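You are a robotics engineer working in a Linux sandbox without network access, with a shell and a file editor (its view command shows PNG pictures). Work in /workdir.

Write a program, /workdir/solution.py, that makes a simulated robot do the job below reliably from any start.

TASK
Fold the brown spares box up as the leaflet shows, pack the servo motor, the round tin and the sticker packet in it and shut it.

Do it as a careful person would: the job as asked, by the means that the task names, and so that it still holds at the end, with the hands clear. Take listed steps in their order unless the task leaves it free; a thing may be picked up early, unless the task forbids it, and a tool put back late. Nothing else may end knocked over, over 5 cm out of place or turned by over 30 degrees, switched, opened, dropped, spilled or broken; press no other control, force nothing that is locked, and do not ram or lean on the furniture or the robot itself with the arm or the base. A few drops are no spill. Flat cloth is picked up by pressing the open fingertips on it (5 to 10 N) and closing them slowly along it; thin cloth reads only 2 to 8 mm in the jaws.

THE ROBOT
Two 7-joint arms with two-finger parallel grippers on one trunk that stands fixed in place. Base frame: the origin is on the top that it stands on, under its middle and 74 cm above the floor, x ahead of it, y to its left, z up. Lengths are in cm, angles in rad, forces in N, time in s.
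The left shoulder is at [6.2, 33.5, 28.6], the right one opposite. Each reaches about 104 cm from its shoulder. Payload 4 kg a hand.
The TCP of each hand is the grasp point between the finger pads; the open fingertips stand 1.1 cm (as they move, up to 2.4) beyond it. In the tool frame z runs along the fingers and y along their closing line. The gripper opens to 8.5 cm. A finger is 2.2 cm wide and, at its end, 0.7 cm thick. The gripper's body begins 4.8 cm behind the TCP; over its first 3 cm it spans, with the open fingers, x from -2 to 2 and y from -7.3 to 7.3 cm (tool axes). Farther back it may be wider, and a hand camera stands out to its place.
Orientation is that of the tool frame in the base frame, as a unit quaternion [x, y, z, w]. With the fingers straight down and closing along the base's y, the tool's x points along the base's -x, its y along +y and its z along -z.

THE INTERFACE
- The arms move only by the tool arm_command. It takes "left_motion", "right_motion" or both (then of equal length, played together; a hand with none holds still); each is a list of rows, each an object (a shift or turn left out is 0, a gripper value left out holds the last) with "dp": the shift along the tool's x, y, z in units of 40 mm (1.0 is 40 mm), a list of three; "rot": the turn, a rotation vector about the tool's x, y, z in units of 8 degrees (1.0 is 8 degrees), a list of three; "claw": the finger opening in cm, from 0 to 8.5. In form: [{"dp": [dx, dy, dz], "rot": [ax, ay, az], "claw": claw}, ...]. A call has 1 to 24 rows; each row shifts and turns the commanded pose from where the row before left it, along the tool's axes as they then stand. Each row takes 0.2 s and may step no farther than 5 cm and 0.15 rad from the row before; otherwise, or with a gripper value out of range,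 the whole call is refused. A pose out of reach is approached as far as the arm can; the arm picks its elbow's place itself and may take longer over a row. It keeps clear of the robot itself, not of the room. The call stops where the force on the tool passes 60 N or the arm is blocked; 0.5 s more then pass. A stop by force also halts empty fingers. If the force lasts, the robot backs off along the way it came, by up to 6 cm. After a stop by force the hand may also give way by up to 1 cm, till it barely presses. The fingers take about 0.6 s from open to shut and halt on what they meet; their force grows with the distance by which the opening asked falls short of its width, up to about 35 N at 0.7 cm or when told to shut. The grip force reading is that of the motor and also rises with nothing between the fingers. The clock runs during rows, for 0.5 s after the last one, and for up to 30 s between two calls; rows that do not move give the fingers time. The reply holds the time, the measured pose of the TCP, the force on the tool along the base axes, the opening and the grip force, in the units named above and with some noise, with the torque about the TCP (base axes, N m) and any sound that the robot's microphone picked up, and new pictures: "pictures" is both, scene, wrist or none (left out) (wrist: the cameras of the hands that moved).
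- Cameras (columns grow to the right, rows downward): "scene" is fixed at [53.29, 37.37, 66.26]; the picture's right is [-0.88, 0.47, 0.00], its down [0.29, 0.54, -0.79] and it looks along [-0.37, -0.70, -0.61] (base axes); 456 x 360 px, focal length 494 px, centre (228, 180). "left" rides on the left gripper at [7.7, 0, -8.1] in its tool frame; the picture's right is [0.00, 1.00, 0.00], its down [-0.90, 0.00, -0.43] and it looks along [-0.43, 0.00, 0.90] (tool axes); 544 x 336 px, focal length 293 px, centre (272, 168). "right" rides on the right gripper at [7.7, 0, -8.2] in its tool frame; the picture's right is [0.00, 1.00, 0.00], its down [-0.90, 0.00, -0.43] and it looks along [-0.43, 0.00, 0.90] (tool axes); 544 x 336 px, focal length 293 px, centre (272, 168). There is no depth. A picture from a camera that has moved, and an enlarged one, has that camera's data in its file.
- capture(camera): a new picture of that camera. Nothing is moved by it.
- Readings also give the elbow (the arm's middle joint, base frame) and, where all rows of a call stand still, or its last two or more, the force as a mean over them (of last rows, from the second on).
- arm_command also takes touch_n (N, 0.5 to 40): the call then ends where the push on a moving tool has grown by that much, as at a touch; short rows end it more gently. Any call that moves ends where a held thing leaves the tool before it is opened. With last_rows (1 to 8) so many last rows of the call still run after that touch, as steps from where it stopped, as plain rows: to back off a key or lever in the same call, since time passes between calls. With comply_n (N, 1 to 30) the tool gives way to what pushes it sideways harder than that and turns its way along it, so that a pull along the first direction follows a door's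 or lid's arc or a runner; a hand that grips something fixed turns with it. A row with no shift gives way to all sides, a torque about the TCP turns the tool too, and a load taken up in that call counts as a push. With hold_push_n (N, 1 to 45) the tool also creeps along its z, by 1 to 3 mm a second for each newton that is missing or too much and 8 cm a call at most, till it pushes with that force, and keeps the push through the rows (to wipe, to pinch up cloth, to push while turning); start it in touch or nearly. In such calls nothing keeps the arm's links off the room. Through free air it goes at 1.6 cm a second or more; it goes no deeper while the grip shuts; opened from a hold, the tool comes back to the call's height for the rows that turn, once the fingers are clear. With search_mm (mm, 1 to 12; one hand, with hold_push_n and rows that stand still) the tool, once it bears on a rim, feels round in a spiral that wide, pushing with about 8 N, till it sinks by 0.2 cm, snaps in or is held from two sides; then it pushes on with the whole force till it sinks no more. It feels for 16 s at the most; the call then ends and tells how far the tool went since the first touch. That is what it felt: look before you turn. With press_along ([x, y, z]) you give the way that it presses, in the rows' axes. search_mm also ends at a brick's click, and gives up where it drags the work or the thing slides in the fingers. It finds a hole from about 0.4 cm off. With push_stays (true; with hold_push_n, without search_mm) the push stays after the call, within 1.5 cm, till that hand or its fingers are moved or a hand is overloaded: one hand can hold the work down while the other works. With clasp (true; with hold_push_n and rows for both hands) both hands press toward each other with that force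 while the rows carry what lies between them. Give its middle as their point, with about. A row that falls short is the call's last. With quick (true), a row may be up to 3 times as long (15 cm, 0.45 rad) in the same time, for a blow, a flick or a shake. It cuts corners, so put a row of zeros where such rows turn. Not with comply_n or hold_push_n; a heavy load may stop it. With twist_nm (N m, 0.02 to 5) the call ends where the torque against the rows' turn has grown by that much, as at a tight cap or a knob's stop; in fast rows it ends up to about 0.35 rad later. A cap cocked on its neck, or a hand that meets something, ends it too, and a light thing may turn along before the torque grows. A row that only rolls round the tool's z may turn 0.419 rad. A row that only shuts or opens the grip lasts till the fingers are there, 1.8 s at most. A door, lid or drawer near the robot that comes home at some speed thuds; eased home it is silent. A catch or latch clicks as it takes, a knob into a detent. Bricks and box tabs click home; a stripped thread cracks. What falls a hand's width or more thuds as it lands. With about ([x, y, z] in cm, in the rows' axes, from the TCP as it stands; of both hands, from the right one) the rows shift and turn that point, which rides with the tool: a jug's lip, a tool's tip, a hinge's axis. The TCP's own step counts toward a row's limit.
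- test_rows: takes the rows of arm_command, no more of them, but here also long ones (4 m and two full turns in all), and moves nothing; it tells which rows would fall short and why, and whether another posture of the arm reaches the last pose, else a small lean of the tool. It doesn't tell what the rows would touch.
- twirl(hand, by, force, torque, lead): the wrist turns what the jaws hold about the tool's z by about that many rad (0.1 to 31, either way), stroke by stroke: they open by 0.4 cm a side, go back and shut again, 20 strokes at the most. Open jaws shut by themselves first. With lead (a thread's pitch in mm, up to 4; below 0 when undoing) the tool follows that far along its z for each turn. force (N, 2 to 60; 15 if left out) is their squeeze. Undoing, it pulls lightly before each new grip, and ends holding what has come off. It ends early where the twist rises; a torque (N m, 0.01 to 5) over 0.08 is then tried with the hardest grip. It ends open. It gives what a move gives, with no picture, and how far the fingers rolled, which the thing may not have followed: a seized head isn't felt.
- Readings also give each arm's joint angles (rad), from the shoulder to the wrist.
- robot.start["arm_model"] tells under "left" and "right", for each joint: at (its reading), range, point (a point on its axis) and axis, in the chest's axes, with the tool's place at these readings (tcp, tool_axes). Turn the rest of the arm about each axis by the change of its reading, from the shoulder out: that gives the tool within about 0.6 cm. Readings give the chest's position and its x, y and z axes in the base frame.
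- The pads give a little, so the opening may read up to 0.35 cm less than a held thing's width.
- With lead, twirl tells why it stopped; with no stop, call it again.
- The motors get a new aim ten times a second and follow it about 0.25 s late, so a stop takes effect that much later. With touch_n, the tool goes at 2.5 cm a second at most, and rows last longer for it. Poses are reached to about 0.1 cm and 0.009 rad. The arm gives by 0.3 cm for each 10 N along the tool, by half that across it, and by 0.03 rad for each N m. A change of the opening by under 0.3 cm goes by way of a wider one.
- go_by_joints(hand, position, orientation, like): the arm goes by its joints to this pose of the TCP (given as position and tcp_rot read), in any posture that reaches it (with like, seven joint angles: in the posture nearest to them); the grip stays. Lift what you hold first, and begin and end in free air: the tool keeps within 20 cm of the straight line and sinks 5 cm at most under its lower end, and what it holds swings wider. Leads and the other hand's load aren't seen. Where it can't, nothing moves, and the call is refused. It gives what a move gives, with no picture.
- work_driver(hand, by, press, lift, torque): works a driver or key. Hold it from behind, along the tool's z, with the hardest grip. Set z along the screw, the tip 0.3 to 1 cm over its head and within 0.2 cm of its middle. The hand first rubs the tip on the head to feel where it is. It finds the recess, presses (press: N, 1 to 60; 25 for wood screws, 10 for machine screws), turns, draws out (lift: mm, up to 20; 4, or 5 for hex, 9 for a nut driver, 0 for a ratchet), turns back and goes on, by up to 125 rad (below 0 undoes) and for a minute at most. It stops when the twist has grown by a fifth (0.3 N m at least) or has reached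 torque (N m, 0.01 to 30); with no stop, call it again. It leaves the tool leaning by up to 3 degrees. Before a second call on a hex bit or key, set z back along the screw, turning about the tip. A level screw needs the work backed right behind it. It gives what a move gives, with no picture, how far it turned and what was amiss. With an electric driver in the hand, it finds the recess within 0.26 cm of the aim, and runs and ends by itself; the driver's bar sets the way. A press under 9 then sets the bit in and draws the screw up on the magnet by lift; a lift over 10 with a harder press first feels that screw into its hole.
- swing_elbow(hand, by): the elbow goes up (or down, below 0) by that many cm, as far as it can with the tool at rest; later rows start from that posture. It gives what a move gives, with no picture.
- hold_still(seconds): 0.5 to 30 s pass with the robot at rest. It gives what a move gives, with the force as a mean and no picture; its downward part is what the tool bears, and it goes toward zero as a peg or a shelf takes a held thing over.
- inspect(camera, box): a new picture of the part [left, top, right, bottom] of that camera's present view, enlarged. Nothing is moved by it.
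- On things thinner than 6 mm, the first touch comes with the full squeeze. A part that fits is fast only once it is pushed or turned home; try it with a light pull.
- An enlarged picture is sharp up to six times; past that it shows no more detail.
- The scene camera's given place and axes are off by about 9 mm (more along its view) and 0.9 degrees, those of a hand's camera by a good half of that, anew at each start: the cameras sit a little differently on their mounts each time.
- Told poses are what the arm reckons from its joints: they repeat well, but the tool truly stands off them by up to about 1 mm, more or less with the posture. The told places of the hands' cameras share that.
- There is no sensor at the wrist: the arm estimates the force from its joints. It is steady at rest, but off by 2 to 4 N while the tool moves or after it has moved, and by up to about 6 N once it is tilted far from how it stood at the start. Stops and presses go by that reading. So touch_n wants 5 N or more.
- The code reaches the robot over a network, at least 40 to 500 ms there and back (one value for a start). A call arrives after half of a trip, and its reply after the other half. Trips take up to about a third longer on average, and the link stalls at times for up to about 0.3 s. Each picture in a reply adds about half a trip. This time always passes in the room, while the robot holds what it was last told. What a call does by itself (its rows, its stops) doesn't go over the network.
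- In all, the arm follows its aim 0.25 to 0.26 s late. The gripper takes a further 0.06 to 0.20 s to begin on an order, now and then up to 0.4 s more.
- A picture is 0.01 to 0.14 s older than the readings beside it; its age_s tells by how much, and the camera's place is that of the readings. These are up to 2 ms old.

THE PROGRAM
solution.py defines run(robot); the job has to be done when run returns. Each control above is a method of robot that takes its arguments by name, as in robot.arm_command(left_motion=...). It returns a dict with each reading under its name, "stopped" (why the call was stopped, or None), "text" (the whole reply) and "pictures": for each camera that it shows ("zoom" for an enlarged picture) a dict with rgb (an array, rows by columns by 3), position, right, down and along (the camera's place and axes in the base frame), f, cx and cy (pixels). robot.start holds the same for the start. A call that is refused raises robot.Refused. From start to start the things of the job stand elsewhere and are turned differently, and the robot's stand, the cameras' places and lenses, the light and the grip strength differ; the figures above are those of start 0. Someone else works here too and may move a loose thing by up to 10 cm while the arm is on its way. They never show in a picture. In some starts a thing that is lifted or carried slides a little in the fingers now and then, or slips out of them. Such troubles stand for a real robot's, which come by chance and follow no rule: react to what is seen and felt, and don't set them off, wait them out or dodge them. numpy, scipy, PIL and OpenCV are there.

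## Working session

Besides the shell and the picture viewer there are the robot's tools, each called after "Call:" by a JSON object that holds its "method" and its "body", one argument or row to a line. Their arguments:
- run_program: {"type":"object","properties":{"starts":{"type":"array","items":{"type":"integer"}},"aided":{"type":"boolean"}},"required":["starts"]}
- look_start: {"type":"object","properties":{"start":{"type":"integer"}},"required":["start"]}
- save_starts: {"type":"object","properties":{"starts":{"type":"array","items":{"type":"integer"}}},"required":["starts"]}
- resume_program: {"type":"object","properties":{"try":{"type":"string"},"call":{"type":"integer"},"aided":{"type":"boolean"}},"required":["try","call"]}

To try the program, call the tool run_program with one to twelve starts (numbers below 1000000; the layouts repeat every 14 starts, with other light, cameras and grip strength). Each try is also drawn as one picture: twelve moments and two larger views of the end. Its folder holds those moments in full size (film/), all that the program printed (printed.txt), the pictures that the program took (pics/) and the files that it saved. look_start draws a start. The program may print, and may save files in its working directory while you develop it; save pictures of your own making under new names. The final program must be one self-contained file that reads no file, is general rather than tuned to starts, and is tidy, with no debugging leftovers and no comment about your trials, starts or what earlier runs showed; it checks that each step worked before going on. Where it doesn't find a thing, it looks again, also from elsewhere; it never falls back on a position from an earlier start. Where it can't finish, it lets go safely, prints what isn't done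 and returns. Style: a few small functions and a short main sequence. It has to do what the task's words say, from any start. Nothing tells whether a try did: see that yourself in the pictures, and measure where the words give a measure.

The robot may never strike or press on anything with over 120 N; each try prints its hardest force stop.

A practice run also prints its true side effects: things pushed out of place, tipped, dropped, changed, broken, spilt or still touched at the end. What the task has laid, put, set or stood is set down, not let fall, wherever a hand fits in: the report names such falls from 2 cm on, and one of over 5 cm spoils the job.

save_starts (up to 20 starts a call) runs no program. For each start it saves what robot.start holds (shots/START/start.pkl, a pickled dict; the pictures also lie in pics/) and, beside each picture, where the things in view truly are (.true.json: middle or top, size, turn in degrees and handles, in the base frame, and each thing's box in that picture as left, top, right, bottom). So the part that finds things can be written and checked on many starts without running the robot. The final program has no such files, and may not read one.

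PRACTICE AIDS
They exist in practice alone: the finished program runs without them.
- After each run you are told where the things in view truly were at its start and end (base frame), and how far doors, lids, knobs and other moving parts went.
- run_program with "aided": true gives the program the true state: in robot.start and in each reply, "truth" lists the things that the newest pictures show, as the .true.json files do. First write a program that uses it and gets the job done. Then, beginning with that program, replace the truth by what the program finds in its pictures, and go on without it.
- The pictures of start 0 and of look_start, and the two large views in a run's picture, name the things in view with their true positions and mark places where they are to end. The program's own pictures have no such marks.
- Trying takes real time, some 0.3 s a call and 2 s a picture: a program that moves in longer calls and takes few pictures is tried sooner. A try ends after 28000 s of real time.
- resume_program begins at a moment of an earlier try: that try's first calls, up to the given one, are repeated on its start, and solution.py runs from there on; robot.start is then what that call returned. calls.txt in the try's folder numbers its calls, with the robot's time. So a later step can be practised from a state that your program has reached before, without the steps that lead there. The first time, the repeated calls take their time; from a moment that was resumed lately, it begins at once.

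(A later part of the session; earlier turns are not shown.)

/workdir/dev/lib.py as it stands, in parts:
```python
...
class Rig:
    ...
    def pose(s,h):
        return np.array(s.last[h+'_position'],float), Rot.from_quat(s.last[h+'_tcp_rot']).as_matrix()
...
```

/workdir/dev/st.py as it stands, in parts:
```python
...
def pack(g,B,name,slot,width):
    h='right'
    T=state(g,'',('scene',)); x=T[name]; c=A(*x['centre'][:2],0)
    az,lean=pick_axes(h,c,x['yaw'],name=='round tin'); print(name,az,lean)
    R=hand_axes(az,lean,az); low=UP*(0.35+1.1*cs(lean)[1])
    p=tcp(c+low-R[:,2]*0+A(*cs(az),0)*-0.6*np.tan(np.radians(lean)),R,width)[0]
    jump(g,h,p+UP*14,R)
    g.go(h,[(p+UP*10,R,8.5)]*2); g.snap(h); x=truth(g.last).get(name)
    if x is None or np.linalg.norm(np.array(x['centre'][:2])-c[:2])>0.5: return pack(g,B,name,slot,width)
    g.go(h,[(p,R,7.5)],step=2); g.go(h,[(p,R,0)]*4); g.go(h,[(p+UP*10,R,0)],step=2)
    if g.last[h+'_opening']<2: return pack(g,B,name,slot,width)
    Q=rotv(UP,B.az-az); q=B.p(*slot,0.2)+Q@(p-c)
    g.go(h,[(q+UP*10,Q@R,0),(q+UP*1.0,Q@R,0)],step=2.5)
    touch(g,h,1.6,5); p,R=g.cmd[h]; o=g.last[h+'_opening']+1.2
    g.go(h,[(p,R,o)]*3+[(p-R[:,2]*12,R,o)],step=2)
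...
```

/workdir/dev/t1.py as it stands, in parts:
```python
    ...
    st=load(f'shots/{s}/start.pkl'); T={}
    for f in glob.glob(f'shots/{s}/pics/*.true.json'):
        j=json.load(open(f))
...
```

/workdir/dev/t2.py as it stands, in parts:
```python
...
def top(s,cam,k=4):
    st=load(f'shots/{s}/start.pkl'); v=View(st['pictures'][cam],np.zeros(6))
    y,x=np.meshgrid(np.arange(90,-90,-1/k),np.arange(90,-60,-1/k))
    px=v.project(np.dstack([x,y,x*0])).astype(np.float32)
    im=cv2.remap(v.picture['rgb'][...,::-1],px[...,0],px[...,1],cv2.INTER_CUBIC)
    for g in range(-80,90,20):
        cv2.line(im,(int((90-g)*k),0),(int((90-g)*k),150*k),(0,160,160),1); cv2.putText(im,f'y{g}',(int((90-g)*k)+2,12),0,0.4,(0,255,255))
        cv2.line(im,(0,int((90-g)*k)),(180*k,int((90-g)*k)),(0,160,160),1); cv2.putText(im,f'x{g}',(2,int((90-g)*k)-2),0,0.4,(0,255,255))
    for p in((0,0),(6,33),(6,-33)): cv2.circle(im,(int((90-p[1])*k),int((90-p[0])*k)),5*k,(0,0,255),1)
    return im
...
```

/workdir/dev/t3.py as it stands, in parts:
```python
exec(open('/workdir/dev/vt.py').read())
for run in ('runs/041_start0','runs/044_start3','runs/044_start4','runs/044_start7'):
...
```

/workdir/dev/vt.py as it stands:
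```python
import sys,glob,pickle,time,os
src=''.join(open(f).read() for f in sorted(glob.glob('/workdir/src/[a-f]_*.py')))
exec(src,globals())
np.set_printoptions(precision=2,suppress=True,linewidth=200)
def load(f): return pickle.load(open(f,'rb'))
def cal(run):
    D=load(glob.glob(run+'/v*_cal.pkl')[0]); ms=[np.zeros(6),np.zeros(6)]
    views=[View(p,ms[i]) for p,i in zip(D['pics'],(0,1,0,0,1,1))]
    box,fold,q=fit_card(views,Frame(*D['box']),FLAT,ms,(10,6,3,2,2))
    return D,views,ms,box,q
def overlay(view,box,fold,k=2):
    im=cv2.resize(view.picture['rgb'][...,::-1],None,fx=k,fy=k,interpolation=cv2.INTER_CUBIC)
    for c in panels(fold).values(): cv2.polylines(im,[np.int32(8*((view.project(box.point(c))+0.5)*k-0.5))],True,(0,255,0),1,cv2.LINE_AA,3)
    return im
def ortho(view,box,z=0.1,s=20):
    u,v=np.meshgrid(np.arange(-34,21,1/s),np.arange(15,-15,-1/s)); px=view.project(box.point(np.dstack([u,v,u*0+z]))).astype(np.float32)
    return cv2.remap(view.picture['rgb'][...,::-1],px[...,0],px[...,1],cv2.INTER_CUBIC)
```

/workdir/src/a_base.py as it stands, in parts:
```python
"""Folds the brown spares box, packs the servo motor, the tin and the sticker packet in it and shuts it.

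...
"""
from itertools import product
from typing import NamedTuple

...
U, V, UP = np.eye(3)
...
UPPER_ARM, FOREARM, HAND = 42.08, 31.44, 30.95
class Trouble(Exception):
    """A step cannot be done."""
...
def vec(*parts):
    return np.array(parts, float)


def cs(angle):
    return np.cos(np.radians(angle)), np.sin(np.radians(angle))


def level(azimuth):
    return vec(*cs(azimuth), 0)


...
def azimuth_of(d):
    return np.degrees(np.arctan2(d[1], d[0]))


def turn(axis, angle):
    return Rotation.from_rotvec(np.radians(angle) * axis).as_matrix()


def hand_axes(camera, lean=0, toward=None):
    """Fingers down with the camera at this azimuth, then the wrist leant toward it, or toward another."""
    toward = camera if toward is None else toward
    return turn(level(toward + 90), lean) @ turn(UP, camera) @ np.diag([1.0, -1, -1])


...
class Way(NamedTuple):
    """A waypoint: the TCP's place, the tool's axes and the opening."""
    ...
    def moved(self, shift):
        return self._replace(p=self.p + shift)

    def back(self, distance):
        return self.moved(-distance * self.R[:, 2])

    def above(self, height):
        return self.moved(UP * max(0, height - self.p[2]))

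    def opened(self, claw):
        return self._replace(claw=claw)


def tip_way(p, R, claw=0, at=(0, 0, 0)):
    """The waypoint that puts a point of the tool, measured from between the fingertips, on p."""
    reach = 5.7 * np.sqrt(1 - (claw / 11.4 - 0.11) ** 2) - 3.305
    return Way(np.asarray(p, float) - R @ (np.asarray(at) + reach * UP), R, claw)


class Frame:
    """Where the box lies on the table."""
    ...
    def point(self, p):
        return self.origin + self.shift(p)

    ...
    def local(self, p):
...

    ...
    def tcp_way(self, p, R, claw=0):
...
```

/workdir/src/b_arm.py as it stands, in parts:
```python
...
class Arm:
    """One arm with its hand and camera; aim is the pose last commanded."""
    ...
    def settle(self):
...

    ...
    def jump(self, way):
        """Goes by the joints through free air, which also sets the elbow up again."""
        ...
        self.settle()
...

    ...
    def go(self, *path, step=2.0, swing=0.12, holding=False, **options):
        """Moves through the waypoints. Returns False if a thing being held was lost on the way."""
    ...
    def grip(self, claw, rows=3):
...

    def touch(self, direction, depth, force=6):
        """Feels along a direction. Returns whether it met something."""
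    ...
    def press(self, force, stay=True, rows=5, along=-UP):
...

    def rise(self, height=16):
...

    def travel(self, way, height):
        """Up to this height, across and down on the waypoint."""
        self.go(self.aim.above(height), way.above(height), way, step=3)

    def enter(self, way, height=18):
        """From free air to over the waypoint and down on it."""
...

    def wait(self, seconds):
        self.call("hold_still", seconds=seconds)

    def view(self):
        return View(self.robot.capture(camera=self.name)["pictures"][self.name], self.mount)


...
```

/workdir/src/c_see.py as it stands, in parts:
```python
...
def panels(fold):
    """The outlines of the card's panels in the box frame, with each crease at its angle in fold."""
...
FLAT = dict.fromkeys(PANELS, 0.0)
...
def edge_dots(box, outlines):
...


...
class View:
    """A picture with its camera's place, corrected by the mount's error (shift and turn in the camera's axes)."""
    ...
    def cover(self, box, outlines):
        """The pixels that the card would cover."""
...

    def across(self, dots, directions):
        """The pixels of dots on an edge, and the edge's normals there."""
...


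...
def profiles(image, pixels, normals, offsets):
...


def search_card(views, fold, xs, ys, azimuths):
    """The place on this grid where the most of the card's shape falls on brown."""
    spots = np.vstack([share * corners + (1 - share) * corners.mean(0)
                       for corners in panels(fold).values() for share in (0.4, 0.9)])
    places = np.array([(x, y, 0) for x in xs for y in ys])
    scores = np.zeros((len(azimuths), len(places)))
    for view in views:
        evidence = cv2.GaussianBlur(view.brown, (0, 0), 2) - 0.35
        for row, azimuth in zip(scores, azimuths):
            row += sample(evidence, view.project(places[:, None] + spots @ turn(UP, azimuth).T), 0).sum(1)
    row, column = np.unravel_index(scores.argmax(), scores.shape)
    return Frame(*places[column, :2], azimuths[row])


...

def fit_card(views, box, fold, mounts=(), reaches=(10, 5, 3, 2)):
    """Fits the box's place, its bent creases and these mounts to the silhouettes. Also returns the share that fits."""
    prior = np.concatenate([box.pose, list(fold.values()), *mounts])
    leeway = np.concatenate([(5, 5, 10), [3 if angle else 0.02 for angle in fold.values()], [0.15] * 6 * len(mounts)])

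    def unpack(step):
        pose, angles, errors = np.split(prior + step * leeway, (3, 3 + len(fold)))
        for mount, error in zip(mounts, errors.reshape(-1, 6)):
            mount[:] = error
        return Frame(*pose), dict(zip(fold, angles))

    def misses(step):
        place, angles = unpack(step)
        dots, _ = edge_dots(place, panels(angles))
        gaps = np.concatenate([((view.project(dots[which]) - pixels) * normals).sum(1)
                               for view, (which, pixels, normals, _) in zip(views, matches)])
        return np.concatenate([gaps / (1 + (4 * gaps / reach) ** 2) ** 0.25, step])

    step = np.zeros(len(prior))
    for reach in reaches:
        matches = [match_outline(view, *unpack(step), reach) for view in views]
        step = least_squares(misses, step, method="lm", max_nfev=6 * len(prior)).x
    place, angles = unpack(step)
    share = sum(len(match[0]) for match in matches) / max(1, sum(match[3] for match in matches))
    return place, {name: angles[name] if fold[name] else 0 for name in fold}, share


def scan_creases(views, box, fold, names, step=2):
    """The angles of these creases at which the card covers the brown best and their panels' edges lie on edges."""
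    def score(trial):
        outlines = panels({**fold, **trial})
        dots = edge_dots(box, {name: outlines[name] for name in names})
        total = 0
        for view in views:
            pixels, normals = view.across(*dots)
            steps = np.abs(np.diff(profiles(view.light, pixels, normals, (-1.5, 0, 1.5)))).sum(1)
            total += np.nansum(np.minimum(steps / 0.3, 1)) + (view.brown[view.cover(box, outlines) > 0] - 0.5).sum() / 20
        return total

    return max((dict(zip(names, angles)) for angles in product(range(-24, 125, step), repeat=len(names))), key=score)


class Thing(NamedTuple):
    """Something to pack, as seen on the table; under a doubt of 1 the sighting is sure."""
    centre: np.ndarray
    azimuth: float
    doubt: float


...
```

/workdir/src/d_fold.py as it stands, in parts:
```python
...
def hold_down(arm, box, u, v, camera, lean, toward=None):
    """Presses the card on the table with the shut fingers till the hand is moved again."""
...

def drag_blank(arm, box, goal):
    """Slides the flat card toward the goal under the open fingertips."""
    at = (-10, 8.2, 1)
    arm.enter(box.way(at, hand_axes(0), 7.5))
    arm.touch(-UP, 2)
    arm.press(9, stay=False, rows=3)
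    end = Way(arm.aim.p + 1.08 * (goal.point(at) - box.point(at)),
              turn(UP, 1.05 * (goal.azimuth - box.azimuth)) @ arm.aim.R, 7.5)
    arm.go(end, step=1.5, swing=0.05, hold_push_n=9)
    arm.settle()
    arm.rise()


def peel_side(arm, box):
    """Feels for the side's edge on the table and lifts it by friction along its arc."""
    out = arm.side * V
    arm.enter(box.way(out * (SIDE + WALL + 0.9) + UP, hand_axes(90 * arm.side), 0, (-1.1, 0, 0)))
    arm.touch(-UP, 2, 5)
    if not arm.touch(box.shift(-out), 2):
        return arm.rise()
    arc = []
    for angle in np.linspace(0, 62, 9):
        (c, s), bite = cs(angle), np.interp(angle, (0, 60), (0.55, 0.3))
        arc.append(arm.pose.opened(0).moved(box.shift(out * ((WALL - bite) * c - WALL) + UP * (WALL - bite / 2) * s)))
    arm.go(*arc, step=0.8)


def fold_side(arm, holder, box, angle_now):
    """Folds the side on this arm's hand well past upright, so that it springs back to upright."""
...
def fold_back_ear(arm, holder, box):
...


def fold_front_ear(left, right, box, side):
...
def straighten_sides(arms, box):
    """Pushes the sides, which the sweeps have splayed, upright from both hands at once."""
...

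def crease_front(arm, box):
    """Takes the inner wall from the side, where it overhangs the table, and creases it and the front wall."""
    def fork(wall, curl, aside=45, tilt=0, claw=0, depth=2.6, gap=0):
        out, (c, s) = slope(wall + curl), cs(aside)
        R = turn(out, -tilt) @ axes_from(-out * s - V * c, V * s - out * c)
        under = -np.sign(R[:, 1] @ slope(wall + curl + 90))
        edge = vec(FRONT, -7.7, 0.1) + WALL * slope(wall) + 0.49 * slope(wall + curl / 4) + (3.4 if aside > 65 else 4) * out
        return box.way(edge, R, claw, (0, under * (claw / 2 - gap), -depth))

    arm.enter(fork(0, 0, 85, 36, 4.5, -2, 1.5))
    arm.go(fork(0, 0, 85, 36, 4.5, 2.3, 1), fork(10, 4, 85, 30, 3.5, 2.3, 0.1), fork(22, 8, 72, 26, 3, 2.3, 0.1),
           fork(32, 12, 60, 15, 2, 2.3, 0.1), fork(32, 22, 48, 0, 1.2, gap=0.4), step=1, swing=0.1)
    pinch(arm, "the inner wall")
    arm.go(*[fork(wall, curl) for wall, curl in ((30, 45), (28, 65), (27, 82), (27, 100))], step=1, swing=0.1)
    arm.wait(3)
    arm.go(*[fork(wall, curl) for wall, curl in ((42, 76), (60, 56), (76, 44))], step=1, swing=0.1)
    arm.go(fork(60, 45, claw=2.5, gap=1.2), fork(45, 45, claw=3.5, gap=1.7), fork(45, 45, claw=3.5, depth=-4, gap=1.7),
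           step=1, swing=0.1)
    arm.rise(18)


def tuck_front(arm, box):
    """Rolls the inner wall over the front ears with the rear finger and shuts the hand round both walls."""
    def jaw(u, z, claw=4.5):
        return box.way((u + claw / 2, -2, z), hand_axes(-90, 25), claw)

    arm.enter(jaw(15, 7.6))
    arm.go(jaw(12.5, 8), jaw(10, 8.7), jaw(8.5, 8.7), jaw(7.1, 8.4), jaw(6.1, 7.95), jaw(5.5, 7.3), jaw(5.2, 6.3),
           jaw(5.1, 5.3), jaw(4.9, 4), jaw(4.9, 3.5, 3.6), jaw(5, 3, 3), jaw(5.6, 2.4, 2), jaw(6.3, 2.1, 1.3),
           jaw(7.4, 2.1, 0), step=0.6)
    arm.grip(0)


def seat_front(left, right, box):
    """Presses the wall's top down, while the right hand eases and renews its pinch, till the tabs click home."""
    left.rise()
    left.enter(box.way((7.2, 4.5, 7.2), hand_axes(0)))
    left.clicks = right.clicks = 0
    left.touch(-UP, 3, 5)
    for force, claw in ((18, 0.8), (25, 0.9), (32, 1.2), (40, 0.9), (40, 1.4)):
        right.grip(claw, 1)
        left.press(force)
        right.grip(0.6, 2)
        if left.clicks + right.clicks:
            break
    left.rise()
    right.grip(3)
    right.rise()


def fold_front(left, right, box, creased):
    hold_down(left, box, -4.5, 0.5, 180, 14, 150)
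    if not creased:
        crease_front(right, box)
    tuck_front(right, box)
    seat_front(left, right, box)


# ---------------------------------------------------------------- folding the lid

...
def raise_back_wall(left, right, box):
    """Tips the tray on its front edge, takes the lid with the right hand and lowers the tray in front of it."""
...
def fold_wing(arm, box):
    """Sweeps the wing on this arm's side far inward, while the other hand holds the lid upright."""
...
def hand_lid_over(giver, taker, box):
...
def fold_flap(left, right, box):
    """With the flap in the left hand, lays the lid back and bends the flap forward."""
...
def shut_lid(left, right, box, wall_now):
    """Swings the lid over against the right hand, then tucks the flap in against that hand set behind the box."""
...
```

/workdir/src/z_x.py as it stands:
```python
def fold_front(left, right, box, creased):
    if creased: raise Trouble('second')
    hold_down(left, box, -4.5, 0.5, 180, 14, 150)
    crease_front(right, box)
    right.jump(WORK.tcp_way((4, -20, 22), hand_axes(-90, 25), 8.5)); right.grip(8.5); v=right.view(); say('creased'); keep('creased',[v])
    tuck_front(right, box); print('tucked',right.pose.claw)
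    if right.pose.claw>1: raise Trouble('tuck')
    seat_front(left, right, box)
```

View /workdir/pics/m.png

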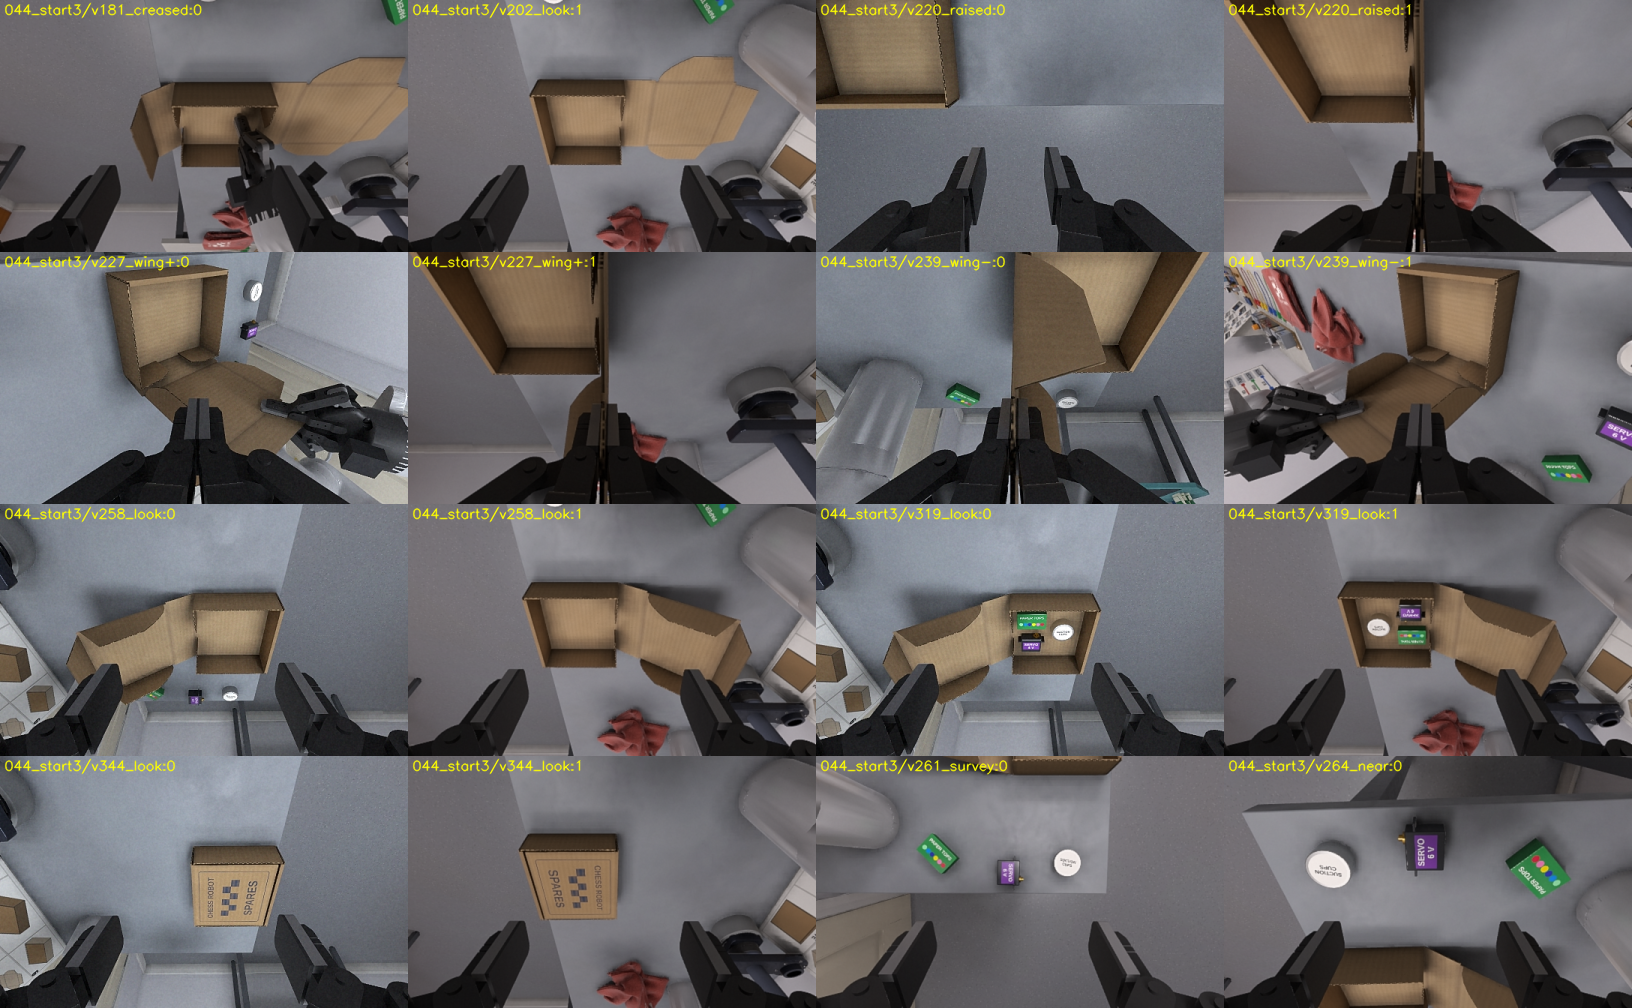

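```bash
cd /workdir; mkdir -p dev/old; cp -r src dev/old/src_044; python3 - <<'E'
import re
def sub(f,a,b):
    s=open(f).read(); assert s.count(a)==1,(f,a,s.count(a)); open(f,'w').write(s.replace(a,b))
sub('src/a_base.py','from itertools import product\n','from contextlib import suppress\n')
sub('src/b_arm.py','''    def travel(self, way, height):
        """Up to this height, across and down on the waypoint."""
        self.go(self.aim.above(height), way.above(height), way, step=3)

''','')
sub('src/b_arm.py','''    def wait(self, seconds):''','''    def let_go(self):
        """Sets down what the hand carries, opens it a little and draws it back."""
        self.settle()
        if self.aim.claw == 0 and self.pose.claw > 1.5:
            self.touch(-UP, self.pose.p[2] - 1, 5)
        self.grip(min(self.pose.claw + 1.2, 8.5))
        self.go(self.aim.back(6), self.aim.back(6).above(16))

    def wait(self, seconds):''')
sub('src/b_arm.py','''    def view(self):
        return''','''    def view(self, post=None):
        """A picture from where the hand is, or from this waypoint."""
        if post and np.linalg.norm(self.pose.p - post.p) > 1:
            self.jump(post)
            self.grip(8.5)
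        return''')
s=open('src/c_see.py').read()
a=s.index('def scan_creases'); b=s.index('class Thing')
s=s[:a]+'''def scan_crease(views, box, fold, name):
    """The angle of a crease at which the card covers the brown best and its panel's edges lie on edges."""
    def score(angle):
        outlines = panels({**fold, name: angle})
        dots = edge_dots(box, {name: outlines[name]})
        total = 0
        for view in views:
            pixels, normals = view.across(*dots)
            steps = np.abs(np.diff(profiles(view.light, pixels, normals, (-1.5, 0, 1.5)))).sum(1)
            total += np.nansum(np.minimum(steps / 0.3, 1)) + (view.brown[view.cover(box, outlines) > 0] - 0.5).sum() / 20
        return total

    return max(range(-24, 125, 2), key=score)


def measure_card(views, box, fold, creases):
    """Fits the card near where it is expected and measures these creases afresh."""
    box, fold, _ = fit_card(views, box, fold, (16, 8, 4, 2))
    for name in 2 * creases:
        fold[name] = scan_crease(views, box, fold, name)
    return fit_card(views, box, fold, (4, 2))


'''+s[b:]
s=s.replace('def fit_card(views, box, fold, mounts=(), reaches=(10, 5, 3, 2)):','def fit_card(views, box, fold, reaches, mounts=()):')
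s=s.replace('''def search_card(views, fold, xs, ys, azimuths):
    """The place on this grid where the most of the card's shape falls on brown."""
''','''def search_card(views, fold, near, spread):
    """The place, within this spread of a frame's x, y and azimuth, where the most of the card's shape falls on brown."""
    xs, ys, azimuths = (np.arange(middle - half, middle + half, step) for middle, half, step in zip(near.pose, spread, (1.5, 1.5, 6)))
''')
open('src/c_see.py','w').write(s)

s=open('src/d_fold.py').read()
a=s.index('def drag_blank'); b=s.index('def peel_side')
s=s[:a]+'''def drag_card(arm, box, goal, v):
    """Slides the card toward the goal under the open fingertips, as near its middle as the stand allows."""
    at = next(((u, v, 1) for u in (-10, -4.5, -2) if box.point((u, v, 0))[0] > 19), (2, v, 1))
    arm.enter(box.way(at, hand_axes(0), 7.5))
    arm.touch(-UP, 2)
    arm.press(9, stay=False, rows=3)
    end = Way(arm.aim.p + 1.08 * (goal.point(at) - box.point(at)),
              turn(UP, 1.05 * (goal.azimuth - box.azimuth)) @ arm.aim.R, 7.5)
    arm.go(end, step=1.5, swing=0.05, hold_push_n=9)
    arm.settle()
    arm.rise()


'''+s[b:]
s=s.replace('def crease_front(arm, box):','def crease_front(arm, holder, box):')
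s=s.replace('''    arm.enter(fork(0, 0, 85, 36, 4.5, -2, 1.5))''','''    hold_down(holder, box, -4.5, 0.5, 180, 14, 150)
    arm.enter(fork(0, 0, 85, 36, 4.5, -2, 1.5))''')
s=s.replace('''    arm.rise(18)
''','''    arm.rise(18)
    holder.rise()
''')
s=s.replace('def tuck_front(arm, box):','def tuck_front(arm, holder, box):')
s=s.replace('''    arm.enter(jaw(15, 7.6))''','''    hold_down(holder, box, -4.5, 0.5, 180, 14, 150)
    arm.enter(jaw(15, 7.6))''')
s=s.replace('''           jaw(7.4, 2.1, 0), step=0.6)
    arm.grip(0)
''','''           jaw(7.4, 2.1, 0), step=0.6)
    if not 0.3 < arm.grip(0) < 1:
        raise Trouble("the inner wall did not roll over the ears")
    holder.rise()
''')
a=s.index('def seat_front'); b=s.index('# ---------------------------------------------------------------- folding the lid')
s=s[:a]+'''def seat_front(left, right, box):
    """Presses the wall's top down, while the right hand eases and renews its pinch, till the tabs click home."""
    left.enter(box.way((7.2, 4.5, 7.2), hand_axes(0)))
    left.touch(-UP, 3, 5)
    for force, claw in ((18, 0.8), (25, 0.9), (32, 1.2), (40, 0.9), (40, 1.4)):
        right.grip(claw, 1)
        left.press(force)
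        right.grip(0.6, 2)
        if left.clicks + right.clicks:
            break
    else:
        raise Trouble("the front wall's tabs did not click home")
    left.rise()
    right.grip(3)
    right.rise()


def lock_front(left, right, box):
    left.clicks = right.clicks = 0
    tuck_front(right, left, box)
    seat_front(left, right, box)


'''+s[b:]
open('src/d_fold.py','w').write(s)
E
cat > src/e_pack.py <<'E'
# ---------------------------------------------------------------- packing

# name: (how it is found, place in the box, turns of the grip from across its width)
THINGS = {"servo motor": (find_servo, (-3.3, -2.8), range(0, 360, 90)),
          "round tin": (find_tin, (2.8, 0), range(0, 360, 20)),
          "sticker packet": (find_packet, (-3.3, 2.8), range(0, 360, 90))}
LOOKOUTS = (Way(vec(30, -44, 26), hand_axes(90, 20, -90), 8.5), Way(vec(31, -34, 28), hand_axes(-90, 15), 8.5),
            Way(vec(26, -42, 24), hand_axes(0, 20), 8.5), Way(vec(38, -30, 26), hand_axes(0), 8.5))
# balls round the open hand in its own frame: x, y, z and radius
HAND_SHAPE = vec((0, 4.1, 0.6, 1), (0, -4.1, 0.6, 1), (0, 5.4, -4.5, 2), (0, -5.4, -4.5, 2), (7.8, 0, -8.8, 2.5))


def find_thing(arm, name):
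    """Looks for a thing from where the hand is and then from elsewhere. Returns it and the view that shows it."""
    sightings = []
    for post in (None, *LOOKOUTS):
        view = arm.view(post)
        sightings.append((THINGS[name][0](view), view))
        if sightings[-1][0].doubt < 1:
            break
    thing, view = min(sightings, key=lambda sighting: sighting[0].doubt)
    if thing.doubt > 3:
        raise Trouble(f"the {name} is nowhere to be seen")
    return thing, view


def obstacles_round(name, view, box, fold):
    """Points on the card and round the other things in view."""
    others = [find(view) for other, (find, _, _) in THINGS.items() if other != name]
    rims = [thing.centre + 2 * UP + 2.6 * level(azimuth) for thing in others if thing.doubt < 2 for azimuth in range(0, 360, 30)]
    return np.vstack([edge_dots(box, panels(fold))[0], *rims])


def clearance(way, obstacles):
    """How near the hand comes to an obstacle when it goes straight down on the waypoint."""
    gaps = (way.p + HAND_SHAPE[:, :3] @ way.R.T)[:, None] - obstacles
    gaps[..., 2] = np.maximum(gaps[..., 2], 0)
    return (np.linalg.norm(gaps, axis=2) - HAND_SHAPE[:, 3:]).min()


def choose_grasp(arm, name, thing, obstacles):
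    """The best grasp that is clear and in reach, its azimuth and whether it also fits into the box."""
    grasps = []
    for twist in THINGS[name][2]:
        azimuth = thing.azimuth + twist
        askew = abs((azimuth - azimuth_of(thing.centre - arm.shoulder) + 180) % 360 - 180)
        for lean in range(0, 45, 5):
            c, s = cs(lean)
            way = tip_way(thing.centre + UP * (0.35 + 1.1 * s) - 0.6 * s / c * level(azimuth), hand_axes(azimuth, lean), 4)
            if askew < 110 and np.linalg.norm(way.p - HAND * way.R[:, 2] - arm.shoulder) > 26:
                fits = lean <= 15 and (name == "round tin" or twist % 180 == 0)
                grasps.append((min(clearance(way, obstacles), 0.8) + 0.4 * fits - lean / 60 - askew / 600,
                               way.opened(7.5), azimuth, fits))
    if not grasps:
        raise Trouble(f"the {name} lies out of reach")
    return max(grasps, key=lambda grasp: grasp[0])[1:]


def carry(arm, end, height):
    """Takes the thing in the hand over this height to where it is to be set down."""
    if arm.go(arm.aim.moved(height * UP), end.moved(height * UP), end.moved(2 * UP), holding=True):
        arm.touch(-UP, 2.6, 5)
        arm.grip(arm.pose.claw + 1.2)


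def pack(arm, name, box, fold):
    """Puts a thing in the box; one that can only be taken awkwardly is first put on a free spot beside the box."""
    for _ in range(10):
        thing, view = find_thing(arm, name)
        if np.all(np.abs(box.local(thing.centre)) < 7):
            return
        obstacles = obstacles_round(name, view, box, fold)
        way, azimuth, fits = choose_grasp(arm, name, thing, obstacles)
        arm.enter(way.moved(7 * UP), 20)
        nearer = THINGS[name][0](arm.view())
        if nearer.doubt < 2 * max(thing.doubt, 1) and np.linalg.norm(nearer.centre - thing.centre) < 1:
            way = way.moved(nearer.centre - thing.centre)
            arm.go(way.moved(2.5 * UP))
            if not arm.touch(-UP, 2.5, 8) and arm.grip(0) > 1.5:
                spots = [box.point((u, v, 0)) for u in (0, -4, 3) for v in (-20, -17)]
                spot = max(spots, key=lambda p: min(np.linalg.norm(obstacles - p, axis=1).min(), 7))
                goal, heading, height = (box.point((*THINGS[name][1], 0.2)), box.azimuth, 7.5) if fits else (spot, 0, 3)
                R = turn(UP, heading - azimuth)
                carry(arm, Way(goal + R @ (way.p - nearer.centre), R @ way.R, 0), height)
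        arm.let_go()
    raise Trouble(f"the {name} could not be put in the box")


E
cat > src/f_main.py <<'E'
# ---------------------------------------------------------------- the job

WORK = Frame(34.8, -16.3, 0)


def posts(arm):
    """Where a hand's camera sees the box: from its own side, from the front and from the other side."""
    return [WORK.tcp_way((u, v * arm.side, z), hand_axes(camera * arm.side, lean), 8.5)
            for u, v, z, camera, lean in ((-4, 18, 28, 90, 15), (8, 4, 26, 0, 5), (-4, -3, 28, -90, 0))]


class Job:
    """What is known of the box: where it lies and how far each crease is folded."""

    def __init__(self, robot):
        self.left, self.right = self.arms = Arm(robot, "left", 1), Arm(robot, "right", -1)
        self.fold = dict(FLAT)
        views = [View(picture, np.zeros(6)) for picture in robot.start["pictures"].values()]
        self.box = search_card(views, self.fold, Frame(30, 0, 0), (20, 48, 84))

    def views(self):
        return [arm.view(posts(arm)[0]) for arm in self.arms[::-1]]

    def more_views(self):
        views = []
        for arm in self.arms:
            views += [arm.view(post) for post in posts(arm)[::-1]]
        return views

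    def look(self, *creases, holding=False):
        """Finds the box and measures these creases. Unless a hand is holding it, both go where they see it best."""
        for take in [lambda: [arm.view() for arm in self.arms]] if holding else [self.views, self.more_views]:
            views = take()
            fits = [measure_card(views, self.box, self.fold, creases)]
            if fits[0][2] < 0.85:
                fits.append(measure_card(views, search_card(views, self.fold, self.box, (13, 13, 36)), self.fold, creases))
            box, fold, share = max(fits, key=lambda fit: fit[2])
            if share > 0.6:
                self.box, self.fold = box, fold
                return
        raise Trouble("the box is not seen in the shape that it should have")

    def calibrate(self):
        """Learns from the flat card how the hands' cameras sit on their mounts."""
        self.box, _, _ = fit_card(self.more_views(), self.box, self.fold, (10, 6, 3, 2, 2), [arm.mount for arm in self.arms])

    def place(self, leeway):
        """Slides the card to where both hands reach it and its inner wall overhangs the table."""
        for _ in range(6):
            if np.all(np.abs(self.box.pose - WORK.pose) < leeway):
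                return
            drag_card(self.left, self.box, WORK, 2 if any(self.fold.values()) else 8.2)
            self.look()
        raise Trouble("the box would not slide to where both hands reach it")

    def step(self, name, action, wanted, expected=(), tries=3, holding=False):
        """Does the action till each crease in wanted is seen within its range."""
        for _ in range(tries):
            action()
            self.fold.update(expected, **{crease: np.mean(span) for crease, span in wanted.items()})
            self.look(*wanted, holding=holding)
            if all(low <= self.fold[crease] <= high for crease, (low, high) in wanted.items()):
                return
        raise Trouble(f"{name} would not fold")

    def let_go(self):
        for arm in self.arms:
            with suppress(Trouble, arm.robot.Refused):
                arm.let_go()


def lay_out(job):
    if np.linalg.norm(job.box.origin - WORK.origin) > 28:
        raise Trouble("the flat box lies too far from where both hands can fold it")
    job.look()
    job.place((0.8, 0.8, 2.5))
    job.calibrate()


def fold_tray(job):
    left, right = job.arms
    for name, action, wanted in (
            ("the left side", lambda: fold_side(left, right, job.box, job.fold["side+"]), {"side+": (72, 104)}),
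            ("the right side", lambda: fold_side(right, left, job.box, job.fold["side-"]), {"side-": (72, 104)}),
            ("the left back ear", lambda: fold_back_ear(left, right, job.box), {"side+": (60, 98), "back ear+": (78, 110)}),
            ("the right back ear", lambda: fold_back_ear(right, left, job.box), {"side-": (60, 98), "back ear-": (78, 110)}),
            ("the left front ear", lambda: fold_front_ear(left, right, job.box, 1), {"front ear+": (78, 110)}),
            ("the right front ear", lambda: fold_front_ear(left, right, job.box, -1), {"front ear-": (78, 110)}),
            ("the sides", lambda: straighten_sides(job.arms, job.box), {"side+": (81, 97), "side-": (81, 97)}),
            ("the front wall", lambda: crease_front(right, left, job.box), {"front wall": (20, 52), "inner wall": (25, 75)})):
        job.place((2, 2.5, 5))
        job.step(name, action, wanted)
    job.step("the inner wall", lambda: lock_front(left, right, job.box), {"front wall": (80, 102)},
             {"wall top": 90, "inner wall": 90, "side+": 90, "side-": 90}, tries=1)


def fold_lid(job):
    (left, right), box = job.arms, job.box
    job.box = Frame(*box.point(1.1 * U)[:2], box.azimuth)
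    job.step("the back wall", lambda: raise_back_wall(left, right, box), {"back wall": (60, 94)}, {"lid": 13}, 1, True)
    job.step("the left wing", lambda: fold_wing(left, box), {"wing+": (80, 112)}, holding=True)
    hand_lid_over(right, left, box)
    job.step("the right wing", lambda: fold_wing(right, box), {"wing-": (80, 112)}, holding=True)
    job.step("the flap", lambda: fold_flap(left, right, job.box), {"back wall": (15, 49), "flap": (40, 80)}, {"lid": 0}, 1)


def fill_box(job):
    for name in THINGS:
        pack(job.right, name, job.box, job.fold)


def shut_box(job):
    job.look("back wall")
    job.step("the lid", lambda: shut_lid(job.left, job.right, job.box, job.fold["back wall"]),
             {"back wall": (82, 96), "lid": (85, 99)}, {"flap": 88}, 1)


def run(robot):
    job = Job(robot)
    stages = {"laying the card out": lay_out, "folding the tray": fold_tray, "folding the lid": fold_lid,
              "packing": fill_box, "shutting the box": shut_box}
    for done, stage in enumerate(stages.values()):
        try:
            stage(job)
        except (Trouble, robot.Refused) as trouble:
            job.let_go()
            print(f"Not done: {', '.join(list(stages)[done:])} ({trouble}).")
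            return
    print("The box is folded, packed and shut.")
E
cat > src/z_log.py <<'E'


import pickle, traceback
np.set_printoptions(precision=1, suppress=True, linewidth=200)
_log=open('log.txt','w'); _print=print
def print(*a):
    _log.write(' '.join(str(x) for x in a)+'\n'); _log.flush()
    if a and str(a[0]).startswith(('Not done','The box','Traceback')): _print(*a)
NAMES={'right side':'side+','left side':'side-','right front ear':'front ear+','left front ear':'front ear-','right back ear':'back ear+','left back ear':'back ear-','front wall':'front wall','wall top':'wall top','inner wall':'inner wall','back wall':'back wall','lid':'lid','right lid wing':'wing+','left lid wing':'wing-','lid flap':'flap'}
ABBR={'side+':'S+','side-':'S-','front ear+':'FE+','front ear-':'FE-','back ear+':'BE+','back ear-':'BE-','front wall':'FW','wall top':'WT','inner wall':'IW','back wall':'BW','lid':'LID','wing+':'W+','wing-':'W-','flap':'FL'}
TRUE={}; COUNT=[0]
class Spy:
    def __init__(s,robot): s.r=robot; s.start=robot.start; s.Refused=robot.Refused
    def __getattr__(s,name):
        def f(**kw):
            COUNT[0]+=1
            try: r=getattr(s.r,name)(**kw)
            except s.Refused as e: COUNT[0]-=1; print('refused',name,str(e)[:200]); raise
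            for x in r.get('truth') or []: TRUE[x['name'].replace('brown spares box ','')]=x
            if r.get('stopped') and 'as much as was asked' not in r['stopped']: print(f'[{COUNT[0]}]','lost' if 'held thing left' in r['stopped'] else r['stopped'][:100])
            for l in r['text'].split('\n'):
                if l.startswith('heard') or 'out of reach' in l: print(f'[{COUNT[0]}]',l[:150])
            for h in ('left','right'):
                if h+'_ft_force' in r and np.linalg.norm(r[h+"_ft_force"])>42: print(f'[{COUNT[0]}] F',h,np.round(r[h+'_ft_force']),np.array(r[h+'_position']))
            return r
        return f
_measure=measure_card
def measure_card(views,box,fold,creases):
    r=_measure(views,box,fold,creases)
    tf={v:TRUE[k]['now'] for k,v in NAMES.items() if k in TRUE}
    print(f'[{COUNT[0]}]',r[0].pose,f'q{r[2]:.2f}',*[f'{ABBR[k]}={r[1][k]:.0f}'+(f'({tf[k]:.0f})' if k in tf else '') for k in creases])
    pickle.dump(dict(pics=[v.picture for v in views],mounts=[v.mount.copy() for v in views],box=box.pose,fold=dict(fold),creases=creases,got=(r[0].pose,r[1],r[2]),true=tf),open(f'v{COUNT[0]:03d}_look.pkl','wb'))
    return r
def _wrap(name,find):
    def f(view):
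        t=find(view)
        if sys._getframe(1).f_code.co_name in('find_thing','pack','reach_for'):
            print(f'[{COUNT[0]}]',name[:9],t.centre[:2],f'{t.azimuth:.0f} d{t.doubt:.1f}')
            pickle.dump(dict(pics=[view.picture],mounts=[view.mount.copy()]),open(f'v{COUNT[0]:03d}_thing.pkl','wb'))
        return t
    return f
import sys
for _k in THINGS: THINGS[_k]=(_wrap(_k,THINGS[_k][0]),*THINGS[_k][1:])
_run=run
def run(robot):
    try: _run(Spy(robot))
    except Exception: print(traceback.format_exc())
E
mkdir -p dev/old; mv src/z_dev.py src/z_aid.py src/z_x.py dev/old/; dev/mk.sh src/[a-f]_*.py src/z_log.py
```

```text
(no output)
```

```bash
cd /workdir; sed -i 's/fit_card(views,Frame(\*D\[.box.\]),FLAT,ms,(10,6,3,2,2))/fit_card(views,Frame(*D["box"]),FLAT,(10,6,3,2,2),ms)/' dev/vt.py; cat > dev/t4.py <<'E'
exec(open('/workdir/dev/vt.py').read())
import json
class A: shoulder=vec(6,-33,28.58)
fold=dict(FLAT); fold.update({k:90 for k in fold}); fold.update({'back wall':32,'lid':0,'flap':59})
box=Frame(36.5,-17.5,0)
for s in range(14):
    st=load(f'shots/{s}/start.pkl'); T={}
    for f in glob.glob(f'shots/{s}/pics/*.true.json'):
        j=json.load(open(f))
        for x in (j if isinstance(j,list) else j.get('things',j.get('truth',[]))): T[x['name']]=x
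    views=[View(p,np.zeros(6)) for p in st['pictures'].values()]
    b=T['brown spares box']; tr=vec(*b['centre'][:2],b['yaw']-90)
    out=[search_card(views,FLAT,Frame(30,0,0),(20,48,84)).pose-tr]
    th={k:Thing(vec(*T[k]['centre'][:2],0),T[k]['yaw'],0) for k in THINGS if k in T}
    for k in list(th):
        t=th.pop(k)
        ob=np.vstack([edge_dots(box,panels(fold))[0],*[o.centre+2*UP+2.6*level(a) for o in th.values() for a in range(0,360,30)]])
        try:
            w,az,fits=choose_grasp(A,k,t,ob); out.append(f'{k[:5]} {t.centre[:2].round()} az{(az+180)%360-180:.0f} lean{np.degrees(np.arccos(-w.R[2,2])):.0f} {fits} c{clearance(w,ob):.1f}')
        except Trouble as e: out.append(e)
    print(s,*out,sep=' | ')
E
python3 dev/t4.py
```

```text
0 | [0.3 0.8 5. ] | servo [ 27. -43.] az-78 lean10 True c0.8 | round [ 38. -46.] az-30 lean0 True c13.6 | stick [ 19. -45.] az-33 lean15 True c14.0
1 | [-0.2  0.7 -2. ] | servo [ 40. -48.] az-19 lean0 True c4.5 | round [ 31. -51.] az-36 lean0 True c6.3 | stick [ 19. -52.] az4 lean10 True c18.9
2 | [-1.1 -0.5  0. ] | servo [ 39. -39.] az16 leannan True c4.7 | round [ 30. -38.] az-7 lean5 True c5.5 | stick [ 18. -39.] az-51 lean25 False c10.2
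3 | [-0.7 -0.5 -1. ] | servo [ 29. -41.] az-92 lean10 True c1.7 | round [ 38. -40.] az-11 leannan True c7.1
4 | [-0.8  0.3 -2. ] | servo [ 41. -44.] az-32 lean0 True c6.5 | round [ 30. -42.] az-17 lean0 True c7.1 | stick [ 19. -43.] az-51 lean20 False c13.6
5 | [-0.4  0.1 -4. ] | servo [ 39. -40.] az-14 lean0 True c3.8 | round [ 31. -42.] az-17 lean0 True c6.7 | stick [ 21. -40.] az-65 lean20 False c11.6
6 | [-0.4  0.2  2. ] | servo [ 38. -50.] az-65 lean0 True c2.5 | round [ 29. -50.] az-36 lean0 True c3.5 | stick [ 21. -49.] az-49 lean10 True c19.1
7 | [0.5 1.6 3. ] | servo [ 39. -50.] az-85 lean0 True c5.0 | round [ 26. -48.] az-35 lean5 True c16.9
8 | [-2.4  1.7 -2. ] | servo [20. 42.] az19 lean0 True c9.0 | round [42. 28.] az51 lean0 True c3.3 | stick [34. 35.] az19 lean0 True c37.4
9 | [-0.9 -0.6  2. ] | servo [ 34. -39.] az-60 lean0 True c3.2 | round [ 25. -37.] az-11 lean15 True c5.4
10 | [ 0.4 -0.3  2. ] | servo [ 33. -41.] az-68 lean0 True c2.3 | round [ 41. -44.] az-27 lean0 True c11.6 | stick [ 23. -42.] az-61 lean15 True c13.0
11 | [-0.2  1.4 -5. ] | servo [ 38. -48.] az-60 lean0 True c4.0 | round [ 28. -47.] az-37 lean0 True c2.3 | stick [ 20. -48.] az-67 lean10 False c19.6
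12 | [-1.9  1.9  0. ] | servo [ 37. -48.] az53 lean0 True c10.4 | round [ 19. -43.] az-35 lean20 False c3.0 | stick [ 21. -52.] az-57 lean5 True c22.1
13 | [-1.2  1.4 -7. ] | servo [ 39. -50.] az-70 lean0 True c4.0 | round [ 29. -47.] az-31 lean0 True c3.8 | stick [ 19. -50.] az-15 lean10 True c18.3/workdir/dev/t4.py:19: RuntimeWarning: invalid value encountered in arccos
  w,az,fits=choose_grasp(A,k,t,ob); out.append(f'{k[:5]} {t.centre[:2].round()} az{(az+180)%360-180:.0f} lean{np.degrees(np.arccos(-w.R[2,2])):.0f} {fits} c{clearance(w,ob):.1f}')
```

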